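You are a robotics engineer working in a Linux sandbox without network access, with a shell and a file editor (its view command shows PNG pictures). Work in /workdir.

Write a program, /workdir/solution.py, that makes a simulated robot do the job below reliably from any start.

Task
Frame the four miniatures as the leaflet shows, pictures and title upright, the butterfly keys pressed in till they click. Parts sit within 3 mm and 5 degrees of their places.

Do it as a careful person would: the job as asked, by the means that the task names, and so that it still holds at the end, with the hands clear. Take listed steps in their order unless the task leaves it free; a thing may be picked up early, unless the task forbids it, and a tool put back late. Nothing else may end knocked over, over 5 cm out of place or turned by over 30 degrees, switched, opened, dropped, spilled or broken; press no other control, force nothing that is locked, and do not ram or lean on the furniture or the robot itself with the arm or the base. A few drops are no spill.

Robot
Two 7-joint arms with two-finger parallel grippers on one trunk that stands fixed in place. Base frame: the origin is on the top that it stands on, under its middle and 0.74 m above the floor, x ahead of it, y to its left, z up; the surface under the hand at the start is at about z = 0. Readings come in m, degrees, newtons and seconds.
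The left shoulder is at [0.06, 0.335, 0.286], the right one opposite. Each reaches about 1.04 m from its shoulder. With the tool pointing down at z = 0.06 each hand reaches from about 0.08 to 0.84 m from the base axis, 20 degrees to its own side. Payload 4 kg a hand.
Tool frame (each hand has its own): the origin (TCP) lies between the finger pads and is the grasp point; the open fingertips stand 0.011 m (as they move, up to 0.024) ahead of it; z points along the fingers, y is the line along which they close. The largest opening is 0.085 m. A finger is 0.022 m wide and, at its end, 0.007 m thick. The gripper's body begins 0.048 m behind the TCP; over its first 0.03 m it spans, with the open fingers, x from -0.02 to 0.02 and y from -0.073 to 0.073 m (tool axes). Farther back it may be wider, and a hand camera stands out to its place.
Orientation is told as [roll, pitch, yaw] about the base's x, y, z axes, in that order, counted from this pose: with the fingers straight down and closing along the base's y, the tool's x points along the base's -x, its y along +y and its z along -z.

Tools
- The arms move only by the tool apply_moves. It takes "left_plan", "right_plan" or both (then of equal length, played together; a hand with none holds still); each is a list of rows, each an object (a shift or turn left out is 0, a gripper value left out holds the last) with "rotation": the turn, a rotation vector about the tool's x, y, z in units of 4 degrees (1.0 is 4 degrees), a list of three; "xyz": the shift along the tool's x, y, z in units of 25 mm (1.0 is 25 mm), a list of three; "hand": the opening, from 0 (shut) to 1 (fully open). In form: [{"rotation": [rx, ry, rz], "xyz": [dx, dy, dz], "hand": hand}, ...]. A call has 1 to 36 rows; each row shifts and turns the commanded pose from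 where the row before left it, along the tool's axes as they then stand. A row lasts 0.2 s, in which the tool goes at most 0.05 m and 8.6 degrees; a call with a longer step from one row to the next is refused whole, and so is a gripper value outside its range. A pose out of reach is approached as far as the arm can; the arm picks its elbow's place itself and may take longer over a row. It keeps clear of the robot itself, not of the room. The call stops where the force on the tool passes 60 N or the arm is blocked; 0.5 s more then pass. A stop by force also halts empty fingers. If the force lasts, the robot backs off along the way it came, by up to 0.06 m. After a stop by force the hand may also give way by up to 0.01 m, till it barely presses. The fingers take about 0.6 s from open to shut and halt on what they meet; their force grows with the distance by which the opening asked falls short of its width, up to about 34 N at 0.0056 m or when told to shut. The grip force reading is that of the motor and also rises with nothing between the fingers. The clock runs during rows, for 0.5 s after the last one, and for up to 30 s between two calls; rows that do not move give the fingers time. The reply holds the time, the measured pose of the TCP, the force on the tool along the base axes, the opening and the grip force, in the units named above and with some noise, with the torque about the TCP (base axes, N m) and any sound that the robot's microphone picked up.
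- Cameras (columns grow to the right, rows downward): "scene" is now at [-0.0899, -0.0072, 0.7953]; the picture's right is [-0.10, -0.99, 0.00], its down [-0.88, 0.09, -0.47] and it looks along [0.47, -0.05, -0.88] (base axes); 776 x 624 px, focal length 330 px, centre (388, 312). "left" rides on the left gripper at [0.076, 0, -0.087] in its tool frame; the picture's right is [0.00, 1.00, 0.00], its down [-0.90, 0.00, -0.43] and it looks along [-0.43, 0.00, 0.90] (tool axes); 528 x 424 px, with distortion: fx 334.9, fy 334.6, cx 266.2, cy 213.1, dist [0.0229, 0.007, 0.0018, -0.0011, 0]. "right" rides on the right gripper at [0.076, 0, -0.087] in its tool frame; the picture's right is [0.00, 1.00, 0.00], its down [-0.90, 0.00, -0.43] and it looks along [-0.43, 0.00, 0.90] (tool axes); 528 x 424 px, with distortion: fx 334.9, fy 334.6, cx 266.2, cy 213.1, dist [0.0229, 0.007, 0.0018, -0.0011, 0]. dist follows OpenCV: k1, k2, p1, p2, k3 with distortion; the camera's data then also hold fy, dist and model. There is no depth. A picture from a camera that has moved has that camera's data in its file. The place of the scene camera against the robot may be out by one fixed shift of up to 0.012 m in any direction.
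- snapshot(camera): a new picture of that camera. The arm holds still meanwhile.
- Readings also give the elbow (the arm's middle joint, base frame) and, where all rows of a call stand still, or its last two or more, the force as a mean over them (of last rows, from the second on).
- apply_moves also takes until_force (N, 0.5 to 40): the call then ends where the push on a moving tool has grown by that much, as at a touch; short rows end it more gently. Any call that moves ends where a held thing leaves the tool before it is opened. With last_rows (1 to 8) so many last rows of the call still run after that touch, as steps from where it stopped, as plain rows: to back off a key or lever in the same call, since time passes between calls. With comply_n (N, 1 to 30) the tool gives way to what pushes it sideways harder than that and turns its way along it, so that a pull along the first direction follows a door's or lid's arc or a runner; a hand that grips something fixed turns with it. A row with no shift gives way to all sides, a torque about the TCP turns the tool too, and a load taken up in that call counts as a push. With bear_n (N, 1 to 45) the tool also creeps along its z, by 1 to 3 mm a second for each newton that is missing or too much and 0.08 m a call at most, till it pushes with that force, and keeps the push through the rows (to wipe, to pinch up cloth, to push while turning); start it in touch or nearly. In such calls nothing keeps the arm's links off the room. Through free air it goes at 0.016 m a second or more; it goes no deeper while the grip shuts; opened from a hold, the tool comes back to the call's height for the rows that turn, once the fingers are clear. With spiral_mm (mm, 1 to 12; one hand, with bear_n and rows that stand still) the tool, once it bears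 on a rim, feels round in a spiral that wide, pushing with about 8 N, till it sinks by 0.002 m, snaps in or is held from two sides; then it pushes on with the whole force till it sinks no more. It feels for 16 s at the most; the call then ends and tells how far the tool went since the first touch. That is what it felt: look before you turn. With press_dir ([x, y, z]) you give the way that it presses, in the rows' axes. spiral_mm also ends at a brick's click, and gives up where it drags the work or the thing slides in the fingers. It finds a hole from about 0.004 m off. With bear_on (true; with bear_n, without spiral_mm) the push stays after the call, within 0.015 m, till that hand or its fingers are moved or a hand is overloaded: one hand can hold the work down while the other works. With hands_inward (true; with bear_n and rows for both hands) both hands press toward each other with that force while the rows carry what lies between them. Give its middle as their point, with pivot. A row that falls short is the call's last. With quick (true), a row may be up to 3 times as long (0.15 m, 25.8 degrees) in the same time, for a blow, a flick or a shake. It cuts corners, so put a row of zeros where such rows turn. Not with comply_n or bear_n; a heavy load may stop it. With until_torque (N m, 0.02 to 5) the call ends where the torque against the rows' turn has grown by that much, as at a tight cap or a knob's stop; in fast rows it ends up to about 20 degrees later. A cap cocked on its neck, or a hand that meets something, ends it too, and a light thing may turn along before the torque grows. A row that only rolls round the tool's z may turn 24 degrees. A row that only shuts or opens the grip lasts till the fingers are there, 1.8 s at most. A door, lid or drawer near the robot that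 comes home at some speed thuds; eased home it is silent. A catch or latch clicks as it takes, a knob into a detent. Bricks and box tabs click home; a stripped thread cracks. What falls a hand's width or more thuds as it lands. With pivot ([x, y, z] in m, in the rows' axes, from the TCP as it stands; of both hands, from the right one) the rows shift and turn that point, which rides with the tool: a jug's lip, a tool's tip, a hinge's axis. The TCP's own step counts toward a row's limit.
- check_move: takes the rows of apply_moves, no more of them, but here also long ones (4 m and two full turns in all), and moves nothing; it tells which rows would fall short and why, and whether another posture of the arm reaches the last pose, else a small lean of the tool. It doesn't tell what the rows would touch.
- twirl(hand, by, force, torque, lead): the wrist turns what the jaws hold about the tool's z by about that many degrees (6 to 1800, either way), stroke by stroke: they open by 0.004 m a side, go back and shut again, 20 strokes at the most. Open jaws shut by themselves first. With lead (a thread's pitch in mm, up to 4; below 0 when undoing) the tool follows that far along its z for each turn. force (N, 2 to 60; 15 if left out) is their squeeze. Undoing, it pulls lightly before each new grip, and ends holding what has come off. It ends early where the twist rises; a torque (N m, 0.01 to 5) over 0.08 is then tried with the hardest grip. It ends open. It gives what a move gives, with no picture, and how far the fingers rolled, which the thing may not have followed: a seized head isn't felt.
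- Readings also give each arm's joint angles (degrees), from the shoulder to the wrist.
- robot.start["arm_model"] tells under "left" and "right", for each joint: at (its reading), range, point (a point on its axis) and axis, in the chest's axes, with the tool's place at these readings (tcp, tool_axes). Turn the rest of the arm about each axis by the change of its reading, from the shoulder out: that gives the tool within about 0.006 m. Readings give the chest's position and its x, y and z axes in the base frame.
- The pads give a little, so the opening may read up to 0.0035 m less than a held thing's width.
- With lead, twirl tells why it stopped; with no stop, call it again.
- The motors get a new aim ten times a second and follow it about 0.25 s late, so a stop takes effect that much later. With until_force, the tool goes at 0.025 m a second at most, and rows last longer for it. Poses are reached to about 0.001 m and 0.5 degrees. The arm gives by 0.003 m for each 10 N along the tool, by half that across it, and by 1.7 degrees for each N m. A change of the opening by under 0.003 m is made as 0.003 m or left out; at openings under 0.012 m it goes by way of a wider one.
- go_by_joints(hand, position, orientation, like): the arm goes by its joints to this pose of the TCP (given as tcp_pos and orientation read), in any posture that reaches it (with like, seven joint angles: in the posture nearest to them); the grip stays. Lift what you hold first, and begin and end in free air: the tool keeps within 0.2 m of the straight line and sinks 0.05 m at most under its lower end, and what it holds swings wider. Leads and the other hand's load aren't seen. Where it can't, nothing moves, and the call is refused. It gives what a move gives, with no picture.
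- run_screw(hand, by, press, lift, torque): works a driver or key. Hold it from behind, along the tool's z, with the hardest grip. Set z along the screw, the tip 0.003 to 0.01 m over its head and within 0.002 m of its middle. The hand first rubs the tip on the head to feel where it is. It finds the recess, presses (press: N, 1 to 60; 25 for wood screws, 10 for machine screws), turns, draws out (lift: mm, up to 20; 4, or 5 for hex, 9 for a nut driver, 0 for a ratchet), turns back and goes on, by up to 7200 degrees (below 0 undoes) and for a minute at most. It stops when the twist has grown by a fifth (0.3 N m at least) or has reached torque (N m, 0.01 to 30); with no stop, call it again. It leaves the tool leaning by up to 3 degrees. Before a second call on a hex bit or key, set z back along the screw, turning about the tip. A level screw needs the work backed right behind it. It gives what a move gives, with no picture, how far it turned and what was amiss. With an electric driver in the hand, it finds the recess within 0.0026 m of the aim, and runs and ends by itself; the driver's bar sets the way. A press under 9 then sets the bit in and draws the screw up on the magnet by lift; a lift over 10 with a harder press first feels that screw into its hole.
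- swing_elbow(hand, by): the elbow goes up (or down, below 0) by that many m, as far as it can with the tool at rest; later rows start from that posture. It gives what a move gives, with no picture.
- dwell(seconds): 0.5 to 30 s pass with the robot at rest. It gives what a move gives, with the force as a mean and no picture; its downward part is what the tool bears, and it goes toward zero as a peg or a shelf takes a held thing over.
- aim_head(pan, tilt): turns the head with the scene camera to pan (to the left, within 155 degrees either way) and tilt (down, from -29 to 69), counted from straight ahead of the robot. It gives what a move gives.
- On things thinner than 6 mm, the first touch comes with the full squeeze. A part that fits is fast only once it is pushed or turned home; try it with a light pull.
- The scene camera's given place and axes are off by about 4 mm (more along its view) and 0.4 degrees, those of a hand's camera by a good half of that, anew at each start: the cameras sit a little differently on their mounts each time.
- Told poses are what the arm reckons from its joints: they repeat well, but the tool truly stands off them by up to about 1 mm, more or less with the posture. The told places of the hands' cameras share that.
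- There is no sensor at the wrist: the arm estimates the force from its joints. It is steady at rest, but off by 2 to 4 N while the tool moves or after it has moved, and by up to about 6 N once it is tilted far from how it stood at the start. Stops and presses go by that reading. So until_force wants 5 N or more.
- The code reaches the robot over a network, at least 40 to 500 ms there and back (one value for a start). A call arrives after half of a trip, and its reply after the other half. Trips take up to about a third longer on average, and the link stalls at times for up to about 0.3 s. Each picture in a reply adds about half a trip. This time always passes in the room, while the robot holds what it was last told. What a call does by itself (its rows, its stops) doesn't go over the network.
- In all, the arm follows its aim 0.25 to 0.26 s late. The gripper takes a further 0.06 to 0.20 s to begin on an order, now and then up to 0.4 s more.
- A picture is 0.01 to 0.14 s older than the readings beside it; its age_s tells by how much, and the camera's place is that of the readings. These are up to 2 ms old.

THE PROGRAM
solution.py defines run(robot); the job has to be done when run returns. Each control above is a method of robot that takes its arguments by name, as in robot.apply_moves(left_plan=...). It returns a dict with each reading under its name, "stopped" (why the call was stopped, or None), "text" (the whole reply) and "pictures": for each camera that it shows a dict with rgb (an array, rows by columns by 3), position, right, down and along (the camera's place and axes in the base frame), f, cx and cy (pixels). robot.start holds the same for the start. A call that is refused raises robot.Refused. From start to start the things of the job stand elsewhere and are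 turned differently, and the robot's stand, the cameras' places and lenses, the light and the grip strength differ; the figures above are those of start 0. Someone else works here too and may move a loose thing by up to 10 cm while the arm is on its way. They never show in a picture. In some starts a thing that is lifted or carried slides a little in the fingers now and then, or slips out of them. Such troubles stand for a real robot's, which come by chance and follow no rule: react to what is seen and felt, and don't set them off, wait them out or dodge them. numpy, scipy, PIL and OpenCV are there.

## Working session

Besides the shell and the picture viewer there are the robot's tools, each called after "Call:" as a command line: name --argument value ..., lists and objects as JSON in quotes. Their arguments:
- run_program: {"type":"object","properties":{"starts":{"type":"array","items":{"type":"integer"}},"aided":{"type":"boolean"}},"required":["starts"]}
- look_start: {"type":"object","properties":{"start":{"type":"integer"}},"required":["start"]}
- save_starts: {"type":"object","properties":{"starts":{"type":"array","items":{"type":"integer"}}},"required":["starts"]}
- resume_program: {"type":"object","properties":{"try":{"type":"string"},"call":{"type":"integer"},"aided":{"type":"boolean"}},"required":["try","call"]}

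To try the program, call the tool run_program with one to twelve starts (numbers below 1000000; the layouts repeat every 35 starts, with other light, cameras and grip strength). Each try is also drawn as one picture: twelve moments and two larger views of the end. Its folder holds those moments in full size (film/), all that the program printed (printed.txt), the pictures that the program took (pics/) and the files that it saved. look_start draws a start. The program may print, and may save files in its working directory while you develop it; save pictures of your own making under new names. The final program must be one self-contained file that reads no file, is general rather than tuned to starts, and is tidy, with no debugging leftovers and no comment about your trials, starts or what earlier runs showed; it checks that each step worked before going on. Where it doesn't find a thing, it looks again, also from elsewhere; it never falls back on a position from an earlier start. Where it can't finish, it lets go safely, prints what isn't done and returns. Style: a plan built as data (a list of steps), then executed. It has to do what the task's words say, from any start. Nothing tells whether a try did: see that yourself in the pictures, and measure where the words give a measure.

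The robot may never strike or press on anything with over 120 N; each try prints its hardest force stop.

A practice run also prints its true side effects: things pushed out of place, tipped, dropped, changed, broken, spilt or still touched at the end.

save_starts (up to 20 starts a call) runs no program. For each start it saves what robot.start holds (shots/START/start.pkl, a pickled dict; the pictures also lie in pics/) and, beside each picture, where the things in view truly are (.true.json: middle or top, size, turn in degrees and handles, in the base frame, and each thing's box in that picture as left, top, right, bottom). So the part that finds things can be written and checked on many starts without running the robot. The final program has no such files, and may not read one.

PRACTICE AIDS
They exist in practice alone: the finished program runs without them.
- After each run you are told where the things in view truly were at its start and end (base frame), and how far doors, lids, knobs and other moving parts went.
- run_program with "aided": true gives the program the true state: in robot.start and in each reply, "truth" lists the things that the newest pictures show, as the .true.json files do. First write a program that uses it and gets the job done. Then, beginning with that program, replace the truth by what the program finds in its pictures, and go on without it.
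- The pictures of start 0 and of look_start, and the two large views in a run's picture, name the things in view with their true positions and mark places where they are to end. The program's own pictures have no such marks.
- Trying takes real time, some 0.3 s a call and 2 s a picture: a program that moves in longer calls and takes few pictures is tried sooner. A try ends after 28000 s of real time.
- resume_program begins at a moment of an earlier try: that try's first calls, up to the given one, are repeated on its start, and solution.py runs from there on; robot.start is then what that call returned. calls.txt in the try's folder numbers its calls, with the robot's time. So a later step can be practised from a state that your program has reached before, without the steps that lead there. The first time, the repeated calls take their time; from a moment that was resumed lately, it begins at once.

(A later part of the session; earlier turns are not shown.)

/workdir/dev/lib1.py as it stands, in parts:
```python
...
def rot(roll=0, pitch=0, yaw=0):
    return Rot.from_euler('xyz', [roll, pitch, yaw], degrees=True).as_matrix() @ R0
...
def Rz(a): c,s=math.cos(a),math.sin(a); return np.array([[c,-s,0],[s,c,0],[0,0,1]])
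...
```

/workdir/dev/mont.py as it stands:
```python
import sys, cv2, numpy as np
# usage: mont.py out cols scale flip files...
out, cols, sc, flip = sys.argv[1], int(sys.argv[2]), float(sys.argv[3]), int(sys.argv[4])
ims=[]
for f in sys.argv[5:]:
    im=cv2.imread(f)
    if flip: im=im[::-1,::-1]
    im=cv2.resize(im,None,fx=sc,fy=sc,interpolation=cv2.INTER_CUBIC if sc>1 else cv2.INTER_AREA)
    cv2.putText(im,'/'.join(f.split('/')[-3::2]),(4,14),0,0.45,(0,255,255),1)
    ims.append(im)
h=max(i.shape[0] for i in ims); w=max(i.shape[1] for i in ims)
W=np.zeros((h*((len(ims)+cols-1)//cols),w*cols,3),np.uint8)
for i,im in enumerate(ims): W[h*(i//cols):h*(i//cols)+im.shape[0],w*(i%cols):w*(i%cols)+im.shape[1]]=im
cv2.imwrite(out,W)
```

```bash
cd /workdir; D=$(ls -d runs/* | tail -1); echo $D; cat $D/printed.txt | grep -v -E '^(left|right|chest|head|time)[_ ]'
```

```text
runs/005_start0
l jump [330 420 300] e [ 0.  -0.4  0.2] [-0.2 -0.2 -0.3]  F [-0.3, 1.7, -1.8] w 0.0851 t 15.5 [-106   10  -96  108   11   73 -143]
    like [-109   14 -106  110   14   74 -151]
r jump [ 450 -300  150] e [-0.5  0.1 -0.3] [-0.2  0.   0. ]  F [-0.9, 1.5, -1.2] w 0.0851 t 18.0 [-26  29 -42 110  25  51 151]
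    like [-26  28 -42 111  24  51 152]
r go [ 450 -300  150] e [-0.2  0.3 -0.2] [-0.2  0.   0. ]  F [-0.8, 1.6, -1.0] w 0.0851 t 19.0 [-26  29 -42 110  25  51 151]
r go [ 450 -300  150] e [-0.2  0.3 -0.2] [-0.2  0.   0. ]  F [-0.8, 1.7, -1.2] w 0.0851 t 21.1 [-26  29 -42 110  25  51 151]
r go [ 450 -300  150] e [-0.5  0.3 -0.1] [-0.2  0.   0. ]  F [-0.9, 1.5, -1.3] w 0.0851 t 22.1 [-26  29 -42 110  25  51 151]
r go [ 451 -300  150] e [-0.   0.  -0.2] [-0.2  0.   0. ]  F [-1.3, 1.3, -1.1] w 0.0851 t 23.1 [-26  29 -42 109  25  51 151]
r go [ 451 -300  150] e [-0.3  0.  -0.2] [-0.2  0.   0. ]  F [-1.5, 1.4, -1.0] w 0.0851 t 24.1 [-26  29 -42 109  25  51 151]
r go [ 451 -300  150] e [-0.6  0.  -0.2] [-0.2  0.   0. ]  F [-1.5, 1.3, -1.1] w 0.0851 t 25.0 [-26  29 -42 109  25  51 151]
r go [ 451 -300  150] e [-0.1  0.  -0.2] [-0.2  0.   0. ]  F [-1.5, 1.3, -0.9] w 0.0851 t 26.0 [-26  29 -42 109  25  51 151]
r go [ 450 -300  150] e [ 0.4  0.  -0.2] [-0.2  0.   0. ]  F [-1.5, 1.3, -1.0] w 0.0851 t 27.0 [-26  29 -42 109  25  51 151]
r go [ 450 -300  150] e [-0.1  0.3 -0.3] [-0.2  0.   0. ]  F [-1.0, 1.1, -1.6] w 0.0851 t 28.0 [-26  29 -42 110  25  51 151]
r go [ 450 -300  150] e [-0.1  0.3 -0.3] [-0.2 -0.  -0.3]  F [-0.9, 1.1, -1.7] w 0.0851 t 28.9 [-26  29 -42 110  25  51 151]
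r go [ 450 -300  150] e [-0.   0.2 -0.3] [-0.2 -0.  -0.1]  F [-1.1, 0.6, -1.8] w 0.0851 t 30.0 [-26  29 -42 110  25  51 151]
r go [ 450 -300  150] e [-0.   0.2 -0.3] [-0.2 -0.   0.1]  F [-1.9, -0.2, -2.8] w 0.0851 t 30.9 [-26  29 -43 110  25  51 152]
r go [ 450 -300  150] e [-0.   0.4  0.4] [ 0.1 -0.   0.1]  F [-0.8, 0.6, -2.4] w 0.0851 t 31.9 [-26  29 -43 110  25  51 151]
r go [ 450 -300  150] e [-0.  -0.5 -0.1] [-0.1  0.   0.1]  F [-0.6, 0.9, -1.9] w 0.0851 t 32.9 [-26  29 -42 110  25  51 151]
r go [ 450 -299  150] e [-0.1  0.2  0.3] [-0.3  0.   0.1]  F [-0.7, 0.4, -2.5] w 0.0851 t 33.9 [-26  29 -42 109  25  51 151]
r go [ 450 -300  150] e [ 0.1 -0.3 -0.6] [-0.  -0.   0.1]  F [-0.9, 0.4, -1.6] w 0.0851 t 34.8 [-26  29 -43 110  25  51 151]
cartesian
r go [350 -70 100] e [-0.3  0.1 -0.4] [-0.1  0.1 -0.1]  F [-0.8, -0.6, -0.6] w 0.0851 t 38.0 [ 30  29 -16 114  12  39  36]
r go [350 -70  70] e [-0.1  0.6 -0.3] [ 0.   0.1 -0.1]  F [-0.6, -1.1, 0.0] w 0.0851 t 39.0 [ 32  33 -14 115  14  34  35]
r go [350 -70 100] e [-0.3  0.   0.1] [ 0.   0.1 -0.1]  F [-0.4, 1.4, 1.1] w 0.0851 t 40.1 [ 30  29 -16 114  12  39  36]
r go [ 320 -400  100] e [ 0.  -1.1  0.1] [ 0.3 -0.   0. ]  F [-2.0, -0.1, -0.4] w 0.0851 t 43.0 [-11  17   6 135  -4  28  30]
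r go [ 320 -400   60] e [0.4 0.4 0. ] [0.1 0.1 0.2]  F [1.1, 1.7, -0.2] w 0.0851 t 44.0 [-12  24   4 138  -6  18  32]
r go [ 320 -400  100] e [0.1 0.  0.2] [ 0.1 -0.1  0.2]  F [-0.6, 0.7, -1.0] w 0.0851 t 45.2 [ -8  17   8 136  -6  28  32]
r go [250   0 100] e [-0.3  0.4 -0.5] [-0.3  0.  -0. ]  F [-0.7, -1.8, -1.2] w 0.0851 t 49.8 [ 36  32 -34 115  27  41  73]
r go [ 550 -400  100] e [0.  1.1 0.5] [0.2 0.  0.1]  F [-0.7, 0.1, -1.9] w 0.0851 t 53.7 [-18  39 -16  93  13  50  87]
r go [350 -70 100] e [0.6 0.3 0.6] [ 0.   0.  -0.1]  F [-0.5, -0.8, -1.1] w 0.0851 t 57.0 [ 31  29 -15 114  12  39  37]
fingers
r jump [ 520 -150  100] e [ 0.4 -0.6  0. ] [0. 0. 0.]  F [-0.4, -0.8, -0.6] w 0.0851 t 63.0 [  2  42 -32  93  27  52 137]
    like [  3  41 -30  94  25  52 138]
r go [ 520 -150   35] e [ 0.7 -1.1  0.1] [ 0.   0.  -0.1]  F [0.0, -0.4, -1.7] w 0.0851 t 64.9 [  4  48 -28  95  30  44 134]
r go [ 520 -150    0] e [ 1.  -0.2 10.7] [ 0.1 -0.  -0.1] stopped in row 15 (right hand): the force on the tool changed by as much as was asked; the commanded pose now lies on the row's line, as far along as the tool got F [-2.0, -0.2, 0.8] w 0.0851 t 69.3 [  5  51 -26  96  31  41 133]
stopped in row 15 (right hand): the force on the tool changed by as much as was asked; the commanded pose now lies on the row's line, as far along as the tool got
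r go [ 521 -150   11] e [-1.5  0.1  0.1] [0. 0. 0.]  F [-1.0, 0.3, 0.3] w 0.0851 t 71.4 [  5  50 -26  96  31  41 133]
r go [ 520 -150   35] e [-1.4 -0.2 -0.5] [-0.1  0.   0. ]  F [0.2, 0.1, -1.7] w 0.0683 t 73.2 [  4  48 -28  96  30  44 134]
r go [ 520 -150    0] e [-0.9  0.2 16.5] [0. 0. 0.] stopped in row 13 (right hand): the force on the tool changed by as much as was asked; the commanded pose now lies on the row's line, as far along as the tool got F [-0.5, -0.6, 0.9] w 0.0683 t 76.8 [  5  50 -27  96  31  42 133]
r go [ 519 -150   16] e [0.2 0.1 0. ] [0. 0. 0.]  F [-0.3, -0.5, 0.6] w 0.0683 t 78.2 [  5  50 -27  96  31  42 133]
r go [ 520 -150   35] e [-0.6  0.2 -0.1] [0. 0. 0.]  F [1.3, -0.4, -0.7] w 0.0564 t 80.0 [  4  48 -28  96  30  44 134]
r go [ 520 -150    0] e [-0.4 -0.3 19.6] [0. 0. 0.] stopped in row 10 (right hand): the force on the tool changed by as much as was asked; the commanded pose now lies on the row's line, as far along as the tool got F [-0.8, 1.4, 1.3] w 0.0564 t 83.3 [  4  50 -27  96  31  42 133]
r go [ 520 -150   20] e [0.1 0.1 0. ] [0. 0. 0.]  F [-0.4, 1.7, 0.9] w 0.0564 t 84.7 [  4  50 -27  96  31  42 133]
r go [ 520 -150   35] e [0.1 0.2 0. ] [0. 0. 0.]  F [-1.4, 2.6, -2.2] w 0.0423 t 86.5 [  4  48 -28  95  30  44 134]
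r go [ 520 -150    0] e [ 0.4  0.  22. ] [0. 0. 0.] stopped in row 9 (right hand): the force on the tool changed by as much as was asked; the commanded pose now lies on the row's line, as far along as the tool got F [-2.4, -0.2, -0.9] w 0.0423 t 89.7 [  4  50 -28  96  31  42 133]
r go [ 520 -150   22] e [0. 0. 0.] [0. 0. 0.]  F [-2.3, 0.2, -1.2] w 0.0423 t 91.0 [  4  50 -28  96  31  42 133]
r go [ 520 -150   35] e [-0.4  0.2 -0.2] [0. 0. 0.]  F [0.1, 0.2, -2.9] w 0.0324 t 92.8 [  4  48 -28  96  31  44 133]
r go [ 520 -150    0] e [ 0.5  0.1 23.1] [0. 0. 0.] stopped in row 8 (right hand): the force on the tool changed by as much as was asked; the commanded pose now lies on the row's line, as far along as the tool got F [-0.7, -0.4, -0.3] w 0.0324 t 95.6 [  4  50 -28  96  31  43 133]
r go [ 520 -150   23] e [-0.9 -0.3  0.1] [0. 0. 0.]  F [0.3, -0.1, -0.1] w 0.0324 t 97.0 [  4  50 -28  96  31  43 133]
r go [ 520 -150   35] e [-1.2  0.4 -0.3] [0. 0. 0.]  F [0.4, 0.0, -0.7] w 0.0244 t 98.8 [  4  48 -28  96  31  44 133]
r go [ 520 -150    0] e [-0.2  0.2 23.8] [0. 0. 0.] stopped in row 9 (right hand): the force on the tool changed by as much as was asked; the commanded pose now lies on the row's line, as far along as the tool got F [0.3, -0.4, -0.4] w 0.0244 t 101.7 [  4  50 -28  96  32  43 133]
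r go [ 520 -150   24] e [0.1 0.1 0. ] [0. 0. 0.]  F [0.7, -0.4, -0.9] w 0.0244 t 103.0 [  4  50 -28  96  32  43 133]
r go [ 520 -150   35] e [-0.7 -0.1 -0.1] [0. 0. 0.]  F [-0.7, 0.6, -2.8] w 0.0173 t 104.8 [  4  48 -29  96  31  44 133]
r go [ 520 -150    0] e [ 0.   0.3 24.1] [0. 0. 0.] stopped in row 8 (right hand): the force on the tool changed by as much as was asked; the commanded pose now lies on the row's line, as far along as the tool got F [-0.5, 1.2, 0.8] w 0.0173 t 107.5 [  4  50 -28  96  32  43 133]
r go [ 520 -150   24] e [ 0.2 -0.1  0. ] [-0.  -0.1 -0. ]  F [-0.2, 1.1, 0.3] w 0.0173 t 108.9 [  4  50 -28  96  32  43 133]
r go [ 520 -150   35] e [-0.6 -0.9  0.1] [0. 0. 0.]  F [-0.5, 2.5, -1.3] w 0.0124 t 110.7 [  4  48 -29  96  31  44 133]
r go [ 520 -150    0] e [ 0.  -0.1 24.1] [ 0.1 -0.   0. ] stopped in row 9 (right hand): the force on the tool changed by as much as was asked; the commanded pose now lies on the row's line, as far along as the tool got F [-0.8, 0.5, -1.3] w 0.0124 t 113.5 [  4  50 -28  96  32  43 132]
r go [ 520 -150   24] e [ 0.1 -0.1  0. ] [-0.1 -0.1 -0. ]  F [-0.5, 0.4, -1.8] w 0.0124 t 114.9 [  4  50 -28  96  32  43 132]
r go [ 520 -150   35] e [-0.5 -0.4 -0.4] [-0.1  0.  -0. ]  F [-1.4, 2.1, -2.4] w 0.0 t 116.7 [  4  48 -29  96  31  44 133]
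r go [ 520 -150    0] e [-0.3  0.3 23.6] [-0.1  0.  -0. ] stopped in row 8 (right hand): the force on the tool changed by as much as was asked; the commanded pose now lies on the row's line, as far along as the tool got F [0.3, 0.7, 0.6] w 0.0 t 119.5 [  4  50 -28  96  32  43 132]
r go [ 520 -150   24] e [ 0.1 -0.2  0. ] [-0.  -0.1 -0. ]  F [0.7, 0.6, -0.1] w 0.0 t 120.9 [  4  50 -28  96  32  43 132]
r go [ 520 -150  100] e [-0.5 -0.3  0.2] [-0.  -0.1  0.1]  F [-0.2, 0.2, -1.9] w 0.0851 t 122.7 [  1  43 -33  93  28  53 136]
r jump [331 -70 186] e [-0.4  0.5 -0.4] [-0.1 -0.   0. ]  F [-0.3, -1.2, -1.0] w 0.0851 t 124.5 [ 10  29 -42 102  13  63 124]
    like [  9  27 -42 103  12  63 125]
r jump [340 -70 100] e [-0.4  0.3 -0.5] [-0.2  0.2 -0.1]  F [-0.2, 0.4, -2.3] w 0.0851 t 126.9 [ 16  33 -37 114  30  42 108]
    like [ 16  32 -38 116  29  42 108]
r go [340 -70 180] e [ 0.3 -0.2  0.1] [ 0.   0.  -0.1]  F [0.3, 0.7, -1.6] w 0.0851 t 128.5 [ 10  25 -44 108  21  55 115]
r jump [345 -56 186] e [ 0.  -0.5 -0.4] [-0.2 -0.2  0.1]  F [0.6, -0.1, -1.5] w 0.0851 t 133.5 [  1  24 -49 112  15  46  34]
    like [ -1  22 -51 113  15  46  34]
r jump [345 -65 100] e [-0.1  0.  -0.4] [ 0.   0.1 -0.1]  F [-0.9, 1.2, -1.9] w 0.0851 t 135.7 [ 18  33 -36 113  28  42  20]
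    like [ 16  32 -37 114  29  43  19]
r go [345 -65 180] e [-0.4  0.  -0.3] [ 0.1 -0.1 -0.1]  F [0.4, -0.9, -1.3] w 0.0851 t 137.2 [ 12  26 -43 107  21  55  26]
r jump [359 -68 186] e [-0.3 -0.1 -0.2] [-0.3 -0.2  0.2]  F [-0.9, 0.0, -1.1] w 0.0851 t 142.8 [  8  23 -50 113  33  49 -66]
    like [  6  22 -53 114  33  49 -66]
r jump [350 -69 100] e [ 0.1  0.2 -0.2] [ 0.1  0.2 -0. ]  F [-0.2, -1.1, -1.3] w 0.0851 t 144.9 [ 15  34 -38 113  30  43 -60]
    like [ 16  33 -37 114  29  43 -60]
r go [350 -69 180] e [-0.4 -0.1 -0.4] [ 0.1  0.  -0. ]  F [-0.7, 0.9, 1.0] w 0.0851 t 146.5 [ 10  26 -43 107  21  55 -53]
r jump [347 -84 186] e [ 0.1  0.2 -0.1] [ 0.3  0.1 -0. ]  F [-0.8, 0.0, 0.1] w 0.0851 t 152.4 [  17   28  -43  104   28   66 -151]
    like [  17   27  -43  105   27   66 -151]
r jump [346 -75 100] e [ 0.  -0.5 -0.7] [-0.2 -0.  -0.2]  F [-2.1, 0.5, 2.3] w 0.0851 t 154.9 [  15   33  -38  114   31   42 -152]
    like [  15   32  -38  116   29   42 -151]
r go [346 -75 180] e [ 0.3 -0.6  0.1] [ 0.1 -0.2 -0.1]  F [-2.5, 0.9, -1.9] w 0.0851 t 156.6 [   8   26  -45  108   22   55 -144]
r jump [ 330 -450  300] e [-0.1  0.  -0.1] [ 0.   0.  -0.1]  F [1.5, 2.0, 0.1] w 0.0851 t 172.0 [-98  24 -98 107  24  78 144]
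    like [-109   14  -99  108   14   74  155]
l jump [331 -70 186] e [-0.4  0.1 -0.1] [ 0.2 -0.1  0.3]  F [0.8, 1.3, -2.0] w 0.0851 t 185.9 [ 32  38 -32  82  12  70 115]
    like [ 32  37 -32  83  11  70 116]
l jump [340 -70 100] e [ 0.1  0.2 -0.3] [0.  0.2 0. ]  F [-1.3, -0.4, -1.0] w 0.0851 t 188.2 [ 35  42 -31  94  26  52 103]
    like [ 36  41 -31  95  25  51 104]
l go [340 -70 180] e [-0.  -0.2  0.5] [-0.1  0.1  0. ]  F [0.3, -0.5, -1.7] w 0.0851 t 189.8 [ 33  36 -35  88  22  63 107]
l jump [345 -56 186] e [-0.2  0.2 -0. ] [ 0.   0.2 -0.2]  F [-0.6, -1.9, -1.1] w 0.0851 t 204.2 [  41   38  -28   80   22   75 -162]
    like [  39   38  -31   81   23   76 -164]
l jump [345 -65 100] e [ 0.6 -0.3 -0.3] [ 0.3  0.2 -0.2]  F [-1.0, 0.4, -0.5] w 0.0851 t 206.8 [  37   41  -27   94   22   51 -163]
    like [  35   41  -31   95   25   51 -166]
l go [345 -65 180] e [-0.1 -0.1  0.7] [-0.2 -0.2 -0.2]  F [-0.2, 1.0, -2.2] w 0.0851 t 208.6 [  38   33  -26   89   16   61 -158]
l jump [359 -68 186] e [-0.2 -0.1 -0.1] [-0.   0.1 -0.2]  F [-0.6, -0.2, -2.7] w 0.0851 t 212.9 [ 38  34 -33  91  31  61 -91]
    like [ 36  33 -35  92  32  62 -93]
l jump [350 -69 100] e [-0.4 -0.1 -0.3] [-0.1  0.3 -0.1]  F [0.0, -0.5, 0.5] w 0.0851 t 214.7 [ 35  42 -31  93  26  52 -85]
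    like [ 35  41 -30  94  25  52 -85]
l go [350 -69 180] e [0.4 0.2 0.3] [-0.1  0.1 -0.1]  F [-1.3, -0.6, -0.8] w 0.0851 t 216.2 [ 33  36 -33  87  21  63 -81]
l jump [347 -84 186] e [ 0.5 -0.1  0.3] [0.2 0.1 0.1]  F [-1.4, 0.9, -2.2] w 0.0851 t 221.8 [ 28  32 -37  94  20  51  10]
    like [ 28  31 -37  96  19  51   9]
l jump [346 -75 100] e [-0.5  0.1 -0. ] [-0.   0.2  0.1]  F [-0.2, 0.5, -1.4] w 0.0851 t 223.6 [ 36  42 -30  92  25  52   5]
    like [ 36  41 -30  93  25  52   4]
l go [346 -75 180] e [-0.2  0.5  0.4] [-0.1  0.1  0.1]  F [-2.0, 0.7, -2.7] w 0.0851 t 225.3 [ 35  36 -33  87  21  63   8]
l jump [330 420 300] e [ 0.2 -0.4  0.1] [0.  0.1 0. ]  F [0.0, -0.6, 0.0] w 0.0851 t 233.9 [-105   10  -95  108   10   73 -143]
    like [-109   14 -106  110   14   74 -151]
```

```bash
cd /workdir; ls runs/005_start0; P=runs/005_start0/pics; F=($(ls $P/*.png | tail -n +4)); python3 dev/mont.py /tmp/a.png 3 1 0 ${F[0]} ${F[2]} ${F[4]} ${F[5]} ${F[7]} ${F[8]} ${F[9]} ${F[10]} ${F[12]}; python3 - <<'EOF'
import pickle,sys,numpy as np
sys.path.insert(0,'/workdir/dev')
from lib1 import *
np.set_printoptions(precision=4)
L=pickle.load(open('/workdir/runs/005_start0/log.pkl','rb'))
for h,tag,pic,r,_ in L[7:]:
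    p=np.array(r[h+'_tcp_pos']); R=rot(*r[h+'_orientation'])
    C=np.array([pic['right'],pic['down'],pic['along']]).T
    print(h,tag,R.T@(pic['position']-p),(R.T@C).T.ravel(),pic['age_s'])
EOF
```

```text
calls.txt
film
film.png
log.pkl
pics
printed.txt
solution.py
right finger [ 0.0758  0.0006 -0.0873] [-0.0005  1.     -0.0003 -0.9038 -0.0005 -0.4281 -0.4281  0.0002  0.9038] 0.025
right finger [ 0.0759  0.0005 -0.0874] [-0.0005  1.     -0.0004 -0.9037 -0.0006 -0.4281 -0.4281  0.0002  0.9037] 0.027
right frame [ 0.0755  0.0006 -0.0875] [-0.001   1.      0.0002 -0.9049 -0.0007 -0.4257 -0.4257 -0.0006  0.9049] 0.031
right frame [ 0.076   0.0005 -0.0875] [-0.0007  1.     -0.0008 -0.9038 -0.0009 -0.4279 -0.4279  0.0004  0.9038] 0.025
right frame [ 0.0766 -0.0002 -0.0874] [-0.0003  1.      0.0035 -0.9031  0.0013 -0.4293 -0.4293 -0.0033  0.9031] 0.049
right frame [ 0.0763 -0.0006 -0.0875] [-0.0007  1.      0.0024 -0.9023  0.0005 -0.4311 -0.4311 -0.0025  0.9023] 0.03
right frame [ 0.0757 -0.0008 -0.0873] [-0.0003  1.      0.0007 -0.9009  0.0001 -0.4339 -0.4339 -0.0008  0.9009] 0.039
right frame [ 0.0756 -0.0003 -0.0876] [-0.0005  1.      0.0002 -0.9018 -0.0004 -0.4323 -0.4323 -0.0004  0.9017] 0.041
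right frame [ 0.0752  0.0002 -0.0874] [ 0.0005  1.     -0.0033 -0.903  -0.0009 -0.4297 -0.4297  0.0032  0.903 ] 0.026
right frame [ 0.0753  0.0003 -0.0875] [ 0.0002  1.     -0.0023 -0.9023 -0.001  -0.4311 -0.4312  0.0022  0.9023] 0.033
left frame [ 0.076  -0.0003 -0.0864] [-0.0009  1.     -0.0005 -0.9041 -0.001  -0.4275 -0.4275  0.0001  0.9041] 0.027
left frame [ 0.0759  0.     -0.0867] [-0.0008  1.      0.0009 -0.904  -0.0003 -0.4275 -0.4275 -0.0011  0.904 ] 0.045
left frame [ 0.0752 -0.0004 -0.0865] [-0.0011  1.      0.0024 -0.9024  0.0001 -0.431  -0.4311 -0.0026  0.9024] 0.039
left frame [ 0.0756 -0.0005 -0.0866] [-0.0011  1.      0.0031 -0.9029  0.0003 -0.43   -0.4301 -0.0033  0.9029] 0.039
left frame [ 0.0753 -0.     -0.0866] [ 0.0006  1.     -0.0005 -0.9014  0.0004 -0.4331 -0.4331  0.0007  0.9014] 0.024
left frame [ 0.0757 -0.0002 -0.0871] [-0.0005  1.     -0.0006 -0.9017 -0.0008 -0.4322 -0.4322  0.0003  0.9018] 0.05
left frame [ 0.0759  0.0005 -0.0862] [ 0.0004  1.     -0.003  -0.9022 -0.0009 -0.4314 -0.4314  0.003   0.9022] 0.039
left frame [ 0.076   0.     -0.0866] [-0.0005  1.     -0.0026 -0.9026 -0.0015 -0.4305 -0.4306  0.0022  0.9025] 0.018
```

View /tmp/a.png

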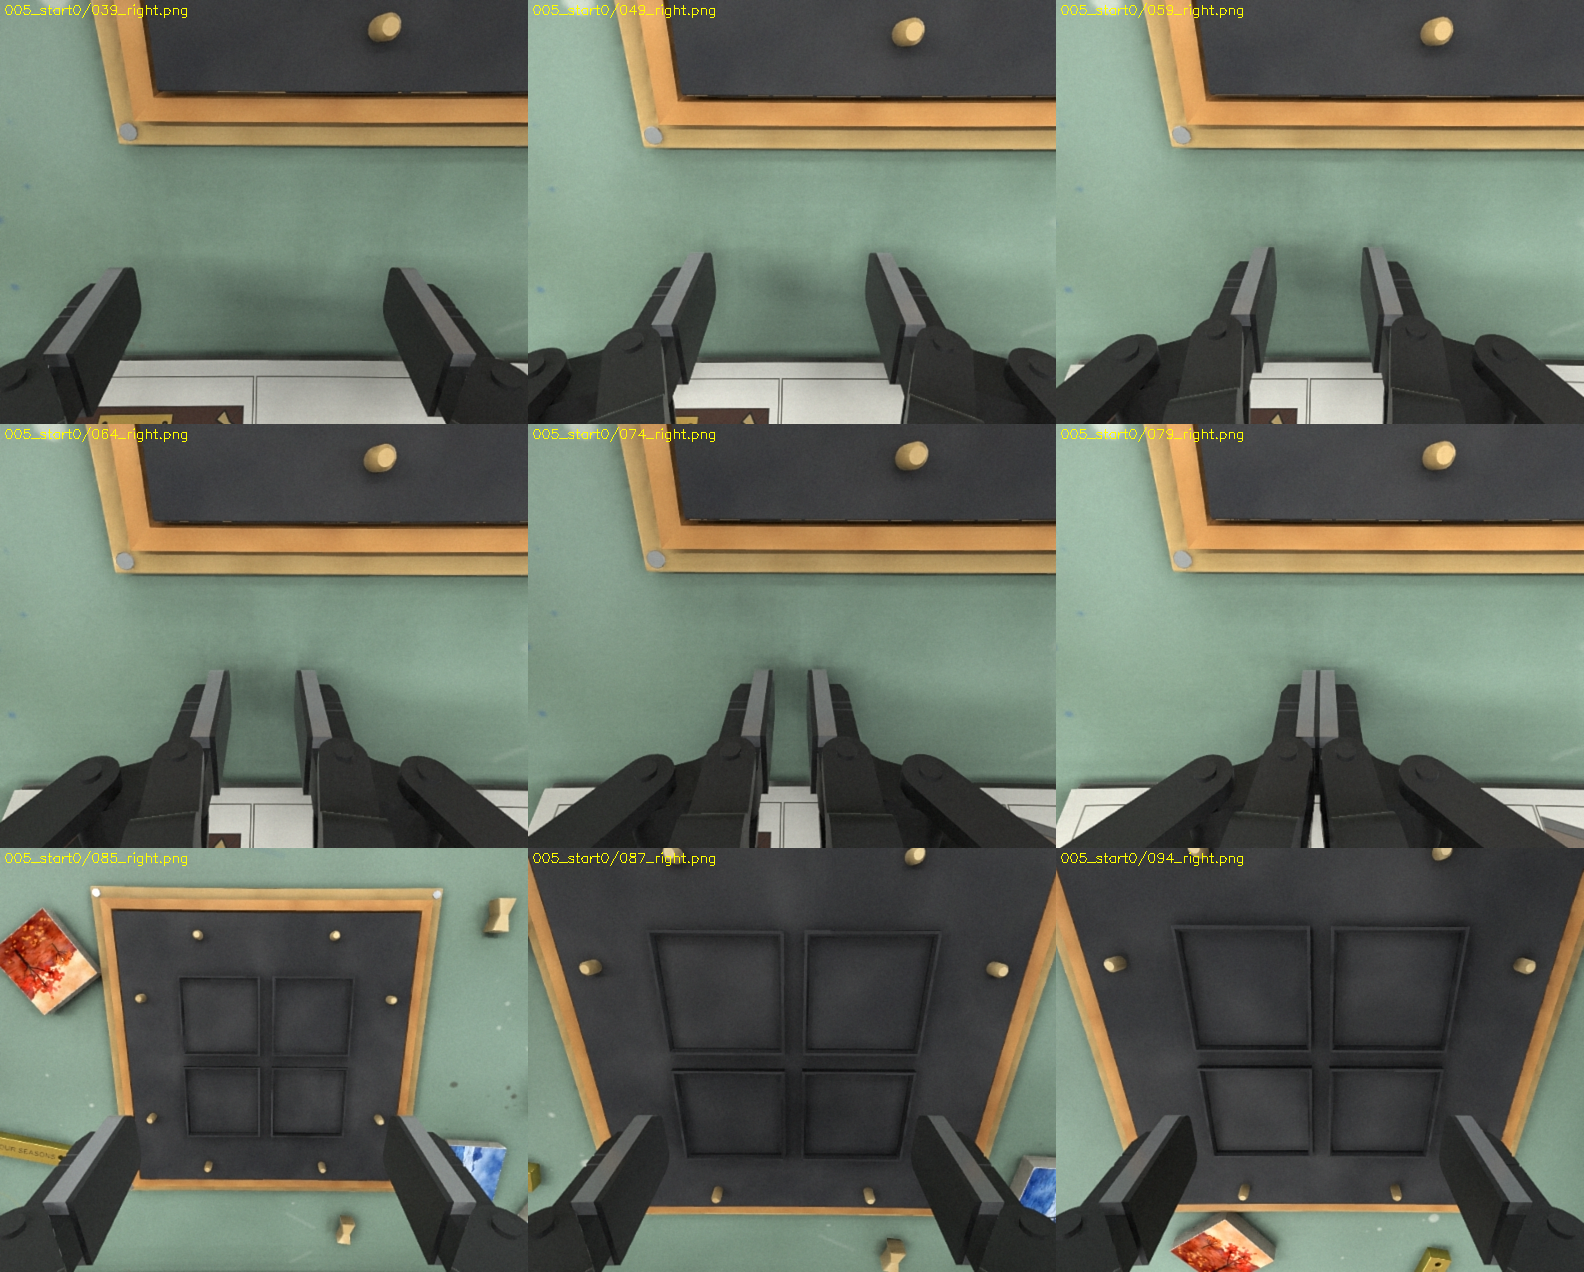

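```bash
cd /workdir; cat > /tmp/ba.py <<'EOF'
import pickle,sys,numpy as np,cv2
sys.path.insert(0,'/workdir/dev')
from lib1 import *
from scipy.optimize import least_squares
np.set_printoptions(precision=2)
L=[l for l in pickle.load(open('/workdir/runs/005_start0/log.pkl','rb')) if l[1]=='frame']
def pegs(a,b): return np.array([(s*a,t*b) for s in(1,-1) for t in(1,-1)]+[(t*b,s*a) for s in(1,-1) for t in(1,-1)])
def proj(pic,C,c,P):
    Q=(P-c)@C; x=Q[:,0]/Q[:,2]; y=Q[:,1]/Q[:,2]; k1,k2,p1,p2,k3=pic['dist']; r2=x*x+y*y; g=1+k1*r2+k2*r2*r2
    return np.c_[pic['f']*(x*g+2*p1*x*y+p2*(r2+2*x*x))+pic['cx'],pic['fy']*(y*g+p1*(r2+2*y*y)+2*p2*x*y)+pic['cy']]
obs=[]
for h,tag,pic,r,_ in L:
    C=Rot.from_matrix(np.array([pic['right'],pic['down'],pic['along']]).T).as_matrix(); c=pic['position']
    P=np.c_[pegs(.096,.05)+[.345,-.07],np.full(8,.019)]
    uv=proj(pic,C,c,P); im=pic['rgb'].astype(float)
    ch=cv2.GaussianBlur(im[...,0]-im[...,2],(0,0),0.5)
    n,lab,st,cen=cv2.connectedComponentsWithStats((ch>15).astype(np.uint8))
    o={}
    for i,u in enumerate(uv):
        d=np.linalg.norm(cen-u,axis=1); j=d.argmin()
        if d[j]<12 and 40<st[j,4]<900 and st[j,1]>0 and not (u[1]>255 and abs(u[0]-266)>115): o[i]=cen[j]
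    obs.append((h,pic,C,c,np.array(r[h+'_tcp_pos']),rot(*r[h+'_orientation']),o))
print([len(o[-1]) for o in obs])
Cn=Rot.from_matrix(np.array([[0,1,0],[-.9031,0,-.4295],[-.4295,0,.9031]]).T).as_matrix()
for mode in ('cam','tool'):
  for h in ('right','left'):
    def res(x):
        P=np.c_[pegs(x[9],x[10])@Rz(x[8])[:2,:2].T+x[6:8],np.full(8,.019)]; out=[]
        for hh,pic,C,c,p,R,o in obs:
            if hh!=h: continue
            if mode=='tool': C=R@Cn; c=p+R@[.076,0,-.087]
            C2=C@Rot.from_rotvec(x[3:6]).as_matrix(); c2=c+C@Cn.T@x[:3]
            out.append((proj(pic,C2,c2,P[list(o)])-np.array(list(o.values()))).ravel())
        return np.concatenate(out)
    s=least_squares(res,[0]*6+[.345,-.07,0,.096,.05])
    print(mode,h,'rms',np.sqrt(np.mean(s.fun**2)).round(3),'dt',s.x[:3]*1000,'dr',np.degrees(s.x[3:6]),s.x[6:8]*1000,np.degrees(s.x[8]).round(2),s.x[9:]*1000)
# free PnP per view
for hh,pic,C,c,p,R,o in obs:
    P=np.c_[pegs(.096,.05)+[.345,-.07],np.full(8,.019)]
    s=least_squares(lambda x:(proj(pic,C@Rot.from_rotvec(x[3:6]).as_matrix(),c+C@Cn.T@x[:3],P[list(o)])-np.array(list(o.values()))).ravel(),[0]*6)
    print(hh,len(o),np.sqrt(np.mean(s.fun**2)).round(3),s.x[:3]*1000,np.degrees(s.x[3:]))
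EOF
python3 /tmp/ba.py
```

```text
[8, 2, 8, 1, 8, 2, 8, 3, 8, 4, 8, 3, 8, 3, 8, 3]
cam right rms 0.332 dt [-2.51  1.02  4.58] dr [ 0.05  0.15 -0.34] [343.99 -68.31] 0.02 [96.38 50.15]
cam left rms 0.378 dt [-0.04  0.36  3.61] dr [ 0.05 -0.1   0.03] [344.43 -69.92] -0.04 [96.2  50.09]
tool right rms 0.275 dt [-2.99  1.24  3.74] dr [ 0.12  0.09 -0.17] [345.04 -68.85] -0.17 [96.46 50.25]
tool left rms 0.281 dt [ 0.53 -0.13  3.02] dr [-0.1   0.02 -0.41] [345.33 -69.66] 0.44 [96.72 50.36]
right 8 0.047 [-2.86 -0.31  5.23] [-0.14  0.08 -0.38]
right 2 0.0 [-3.31 -0.36  5.16] [-0.02  0.09 -0.35]
right 8 0.048 [-3.75  1.26  6.04] [-0.23  0.28 -0.31]
right 1 0.0 [-2.43 -0.82 -0.01] [-0.02 -0.01  0.01]
right 8 0.086 [-2.99  2.49  5.58] [ 0.24  0.28 -0.25]
right 2 0.0 [-1.79  2.79  5.52] [-0.07  0.17 -0.26]
right 8 0.073 [-1.94  1.57  5.34] [ 0.23 -0.13 -0.37]
right 3 0.0 [-2.06  0.5   5.04] [ 0.35  0.11 -0.34]
left 8 0.099 [-0.52  1.08  3.77] [-0.07 -0.24 -0.03]
left 4 0.034 [0.54 0.24 3.86] [-0.31 -0.12 -0.  ]
left 8 0.127 [-0.05  0.    4.06] [0.02 0.1  0.05]
left 3 0.0 [ 0.83 -0.45  4.43] [-0.4   0.25  0.14]
left 8 0.075 [-1.    0.97  4.05] [ 0.38 -0.18 -0.03]
left 3 0.0 [0.13 0.96 4.17] [ 0.07 -0.19 -0.06]
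left 8 0.099 [-0.06  0.55  4.16] [ 0.   -0.28 -0.04]
left 3 0.0 [1.4  1.2  4.05] [-0.46 -0.41 -0.14]
```

```bash
cd /workdir; cat > dev/ortho0.py <<'EOF'
import json,sys,numpy as np,cv2
sys.path.insert(0,'/workdir/dev')
from lib1 import *
Cn=Rot.from_matrix(np.array([[0,1,0],[-.9031,0,-.4295],[-.4295,0,.9031]]).T).as_matrix()
CAL={'right':(np.array([-2.6,1.0,5.2])*1e-3,np.radians([.05,.13,-.33])),'left':(np.array([-.1,.5,3.9])*1e-3,np.radians([.05,-.1,0]))}
def load(f,dz=0):
    pic=json.load(open(f[:-4]+'.json')); pic['rgb']=cv2.imread(f); h='left' if 'left' in f else 'right'
    C=Rot.from_matrix(np.array([pic['right'],pic['down'],pic['along']]).T).as_matrix(); c=np.array(pic['position'])
    pic['c']=c+C@Cn.T@(CAL[h][0]+[0,0,dz]); pic['C']=C@Rot.from_rotvec(CAL[h][1]).as_matrix(); return pic
def proj(pic,P):
    Q=(P-pic['c'])@pic['C']; x=Q[...,0]/Q[...,2]; y=Q[...,1]/Q[...,2]; k1,k2,p1,p2,k3=pic['dist']; r2=x*x+y*y; g=1+k1*r2+k2*r2*r2
    return np.stack([pic['f']*(x*g+2*p1*x*y+p2*(r2+2*x*x))+pic['cx'],pic['fy']*(y*g+p1*(r2+2*y*y)+2*p2*x*y)+pic['cy']],-1)
def ortho(pic,cx,cy,yaw,z,w,h,ppm,grid=5,gain=1):
    u,v=np.meshgrid((np.arange(int(w*ppm))-w*ppm/2)/ppm,-(np.arange(int(h*ppm))-h*ppm/2)/ppm)
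    P=np.stack([u,v,0*u],-1)*1e-3@Rz(np.radians(yaw)).T+[cx,cy,z]
    uv=proj(pic,P).astype(np.float32); im=cv2.remap(pic['rgb'],uv[...,0],uv[...,1],cv2.INTER_CUBIC)
    im=np.clip(im*float(gain),0,255).astype(np.uint8)
    for a in np.arange(-300,300,grid):
        for b in np.arange(-300,300,grid):
            x,y=int(round(w*ppm/2+a*ppm)),int(round(h*ppm/2-b*ppm))
            if 0<=x<im.shape[1] and 0<=y<im.shape[0]: im[y,x]=(0,255,255); 
            if a==0 and b==0: cv2.circle(im,(x,y),3,(0,0,255),1)
    return im
EOF
cat > /tmp/o.py <<'EOF'
import sys; sys.path.insert(0,'/workdir/dev')
from ortho0 import *
P='/workdir/runs/004_start0/pics/'
a=ortho(load(P+'026_right.png'),.3445,-.0685,-90,.017,160,160,5,10,2.5)
b=ortho(load(P+'057_left.png'),.451,.112,-3,.012,80,80,10)
c=ortho(load(P+'055_left.png'),.516,.008,-8,.013,40,40,20,2)
d=ortho(load(P+'046_right.png'),.335,-.419,-3,.022,40,40,20,2,1.6)
cv2.imwrite('/tmp/a.png',np.vstack([np.hstack([a,b]),np.hstack([c,d])]))
EOF
python3 /tmp/o.py
```

```text
(no output)
```

View /tmp/a.png

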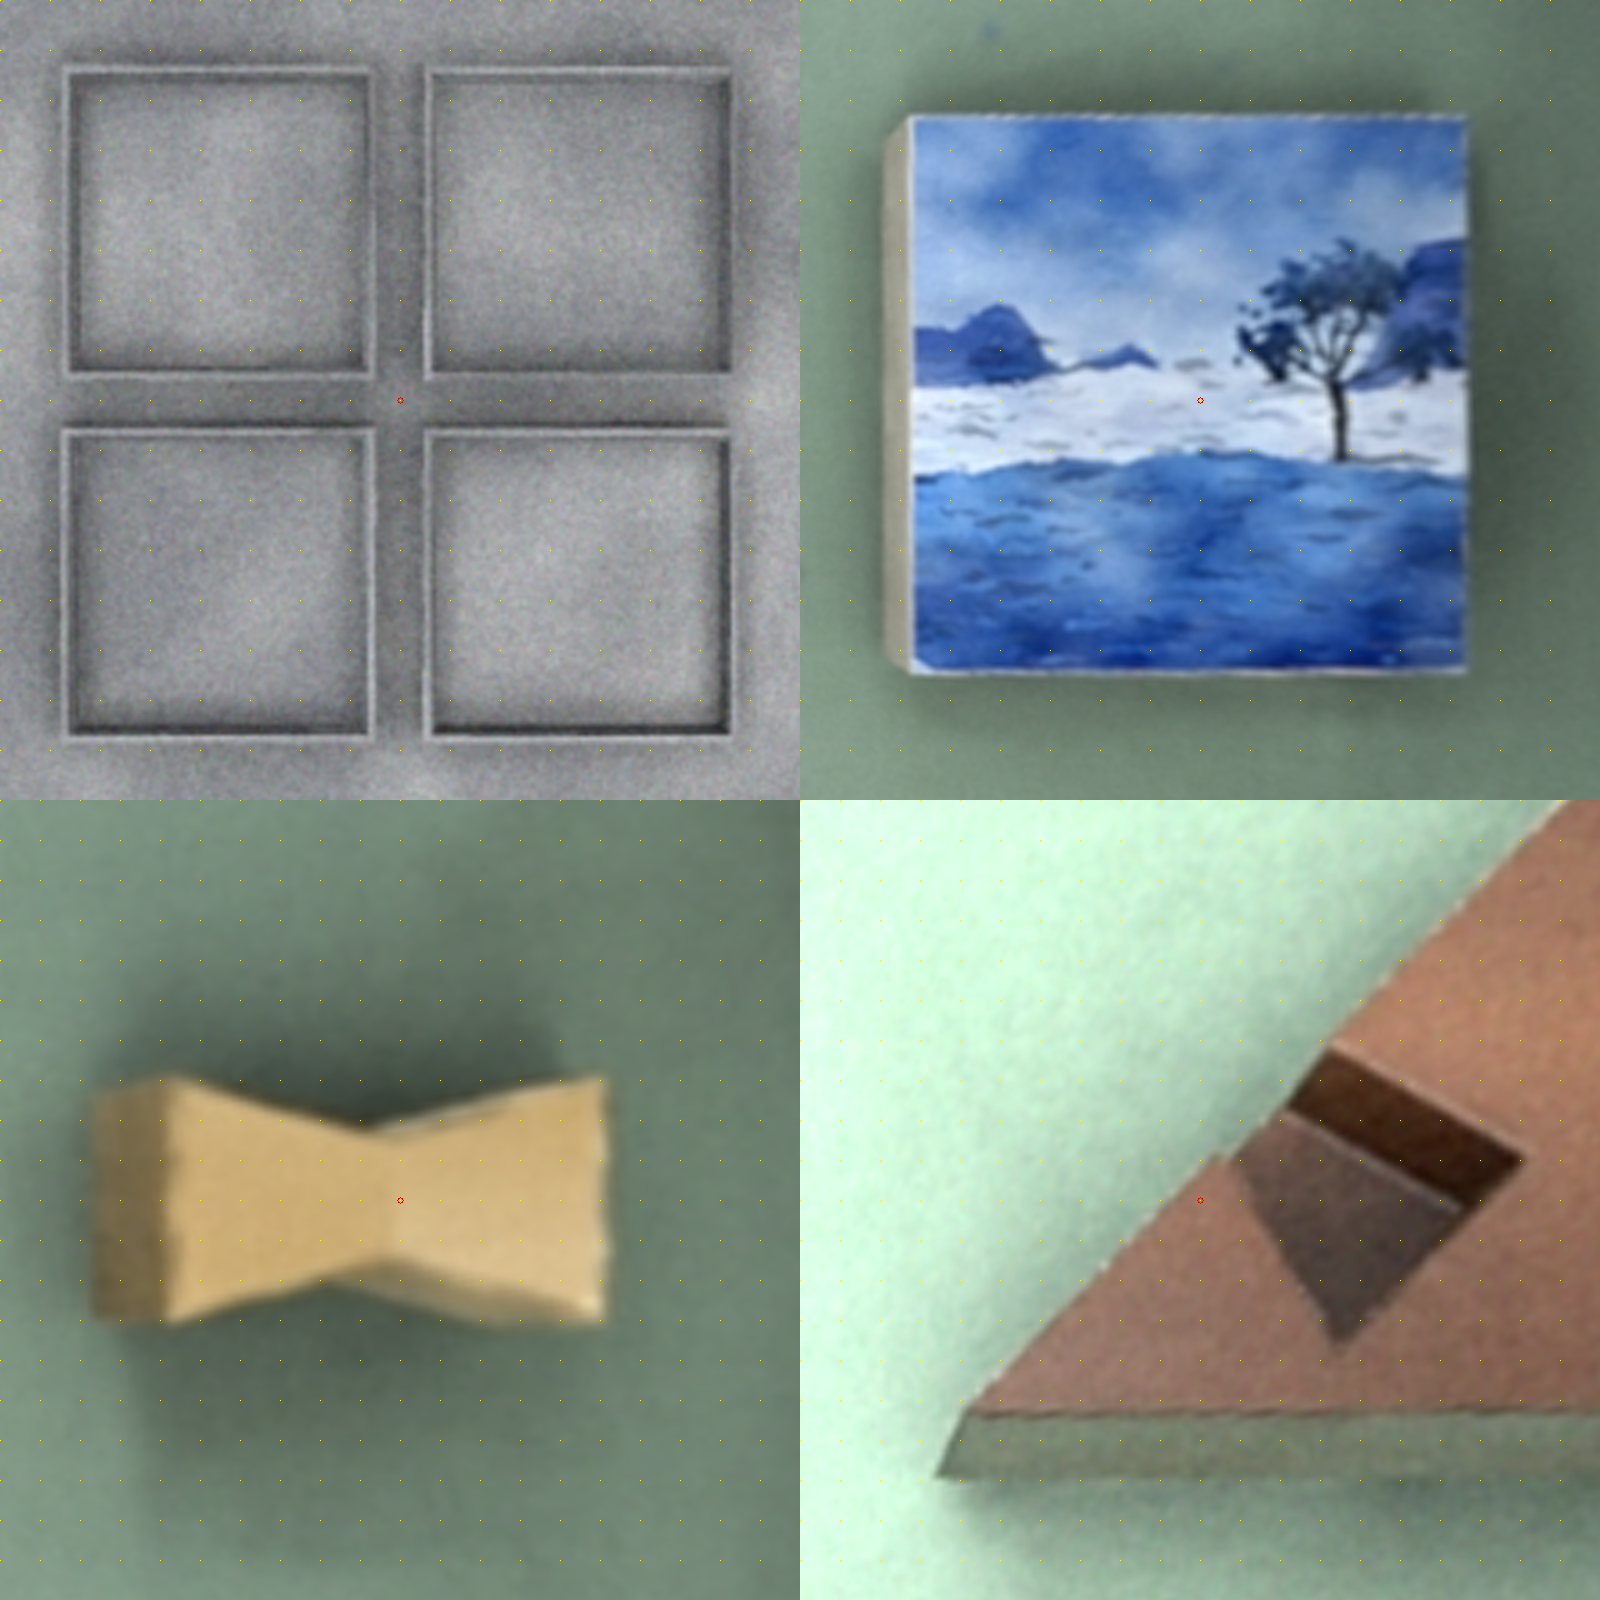

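```bash
cd /workdir; cat > /tmp/o.py <<'EOF'
import sys; sys.path.insert(0,'/workdir/dev')
from ortho0 import *
P='/workdir/runs/004_start0/pics/'
a=ortho(load(P+'038_right.png'),.285,-.487,-1,.022,240,45,7.5,5,1.5)
b=ortho(load(P+'033_right.png'),.431,-.284,-103,.009,90,30,20,2,1.3)
cv2.imwrite('/tmp/a.png',np.vstack([a,b]))
# jig: radial colour profiles at assumed heights, from several views
import glob
def prof(f,z,side,cx,cy):
    pic=load(f); s=np.arange(105,135,0.1)*1e-3; t=np.arange(-30,30,1.)*1e-3
    S,T=np.meshgrid(s,t); Q=np.stack([S,T,0*S],-1)@Rz(side*np.pi/2).T+[cx,cy,z]
    uv=proj(pic,Q).astype(np.float32)
    if uv.min()<2 or uv[...,1].max()>420 or uv[...,0].max()>525: return
    im=cv2.remap(pic['rgb'].astype(np.float32),uv[...,0],uv[...,1],cv2.INTER_CUBIC).mean(0)
    g=np.linalg.norm(np.gradient(im,axis=0),axis=1)
    pk=[i for i in range(1,len(g)-1) if g[i]>g[i-1] and g[i]>=g[i+1] and g[i]>0.8]
    d=(Rz(side*np.pi/2).T@(pic['c']-[cx,cy,z]))
    print(f[-13:],side,'tan %.2f'%((0.12-d[0])/d[2]),[(round(s[i]*1e3,1),round(g[i],1)) for i in pk])
for f in [P+'026_right.png',P+'030_right.png',P+'028_right.png']+sorted(glob.glob('/workdir/runs/005_start0/pics/*right.png'))[10:11]+sorted(glob.glob('/workdir/runs/005_start0/pics/*right.png'))[1:2]:
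    for side in range(4): prof(f,.012,side,.3445,-.0690)
EOF
python3 /tmp/o.py | sed 's/np.float64//g; s/np.float32//g'
python3 - <<'EOF'
import cv2,numpy as np
P='/workdir/runs/004_start0/pics/'
a=cv2.imread(P+'065_left.png')[::-1,::-1][0:130,100:400]; b=cv2.imread(P+'041_right.png')[::-1,::-1][165:295,170:470]
cv2.imwrite('/tmp/b.png',cv2.resize(np.vstack([a,b]),None,fx=5,fy=5,interpolation=cv2.INTER_CUBIC))
EOF
```

```text
026_right.png 0 tan 0.49 [((111.9), (2.8)), ((113.2), (11.7)), ((114.4), (1.3)), ((116.1), (0.9)), ((116.7), (0.8)), ((119.0), (0.8)), ((120.2), (5.0)), ((121.5), (1.2)), ((122.6), (1.0)), ((123.3), (1.5)), ((124.2), (1.5)), ((125.5), (7.7)), ((126.6), (2.1)), ((127.5), (1.1)), ((128.3), (1.2)), ((129.0), (1.4)), ((129.7), (1.2)), ((130.4), (0.8))]
026_right.png 1 tan 0.48 [((113.8), (4.5)), ((115.0), (14.8)), ((116.2), (1.7)), ((118.0), (1.0)), ((120.9), (1.2)), ((121.7), (4.0)), ((122.9), (1.3)), ((123.7), (1.4)), ((124.5), (1.5)), ((125.2), (1.7)), ((126.1), (2.2)), ((127.3), (7.9)), ((128.7), (2.1)), ((129.6), (1.5)), ((130.3), (1.6)), ((131.0), (1.7)), ((131.7), (1.4)), ((132.5), (1.2)), ((133.2), (0.9))]
026_right.png 2 tan 0.49 [((113.6), (3.5)), ((114.8), (16.3)), ((116.0), (1.9)), ((117.9), (0.9)), ((118.3), (0.8)), ((120.9), (1.0)), ((121.8), (3.3)), ((122.8), (1.2)), ((123.8), (1.4)), ((125.3), (0.9)), ((126.1), (1.6)), ((127.3), (7.3)), ((128.6), (1.6)), ((130.2), (0.8))]
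026_right.png 3 tan 0.49 [((113.1), (11.4)), ((114.6), (0.9)), ((115.9), (1.1)), ((116.2), (1.1)), ((119.9), (2.2)), ((121.4), (1.1)), ((122.3), (1.2)), ((124.4), (2.2)), ((125.6), (10.0)), ((128.8), (1.3))]
030_right.png 2 tan -0.02 [((111.8), (0.8)), ((112.4), (7.4)), ((113.2), (8.3)), ((113.8), (14.4)), ((114.2), (3.8)), ((114.8), (32.8)), ((115.5), (2.2)), ((116.4), (0.9)), ((117.0), (0.9)), ((121.8), (11.5)), ((122.5), (3.0)), ((122.9), (1.8)), ((123.1), (1.5)), ((123.5), (1.3)), ((123.8), (2.4)), ((124.1), (2.8)), ((124.7), (1.1)), ((125.6), (0.8)), ((125.9), (1.0)), ((126.8), (1.2)), ((127.0), (1.1)), ((129.5), (2.7)), ((130.3), (21.8)), ((131.7), (3.0)), ((132.8), (1.4)), ((133.1), (1.1)), ((133.4), (1.2)), ((134.2), (1.0)), ((134.5), (1.1))]
030_right.png 3 tan 0.71 [((113.2), (1.7)), ((119.9), (1.2)), ((122.2), (0.9)), ((123.2), (1.1)), ((124.1), (2.7)), ((124.8), (0.9)), ((126.3), (0.8)), ((130.7), (1.9))]
028_right.png 0 tan 1.08 [((110.3), (1.3)), ((111.1), (2.5)), ((112.2), (8.9)), ((114.1), (1.2)), ((118.5), (1.7)), ((120.5), (4.1)), ((121.6), (1.6)), ((122.4), (0.9))]
028_right.png 1 tan 0.61 [((113.5), (2.7)), ((114.5), (12.0)), ((117.5), (0.9)), ((121.5), (3.6)), ((122.7), (1.0)), ((126.2), (6.3)), ((127.3), (1.5)), ((129.2), (1.1)), ((130.7), (0.9))]
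028_right.png 3 tan 0.61 [((112.9), (13.8)), ((115.3), (0.8)), ((119.7), (1.5)), ((124.5), (7.7)), ((126.5), (0.8))]
085_right.png 0 tan 0.72 [((110.5), (1.3)), ((111.2), (2.8)), ((112.4), (9.3)), ((114.3), (1.2)), ((119.6), (2.1)), ((121.6), (1.1)), ((122.7), (1.9)), ((123.7), (3.0)), ((124.6), (1.8)), ((125.6), (1.2)), ((126.8), (0.8)), ((127.9), (1.0)), ((128.9), (1.0))]
085_right.png 1 tan 0.44 [((113.1), (2.8)), ((114.5), (11.5)), ((118.1), (0.9)), ((121.5), (3.7)), ((122.8), (1.1)), ((125.8), (1.4)), ((127.2), (6.3)), ((129.8), (0.9)), ((131.5), (1.3))]
085_right.png 2 tan 0.18 [((113.0), (5.4)), ((114.5), (22.9)), ((115.5), (2.9)), ((120.5), (0.8)), ((121.5), (4.3)), ((123.7), (2.0)), ((124.3), (1.7)), ((125.0), (1.3)), ((125.6), (1.0)), ((127.1), (0.9)), ((127.8), (1.8)), ((128.7), (11.6)), ((130.1), (2.3)), ((130.9), (1.8)), ((131.4), (1.7)), ((132.2), (1.4)), ((132.7), (1.3)), ((133.4), (1.0))]
085_right.png 3 tan 0.45 [((111.7), (3.0)), ((113.0), (13.3)), ((115.9), (1.0)), ((119.8), (2.1)), ((121.2), (0.9)), ((124.5), (1.7)), ((125.7), (7.1)), ((128.7), (1.2))]
```

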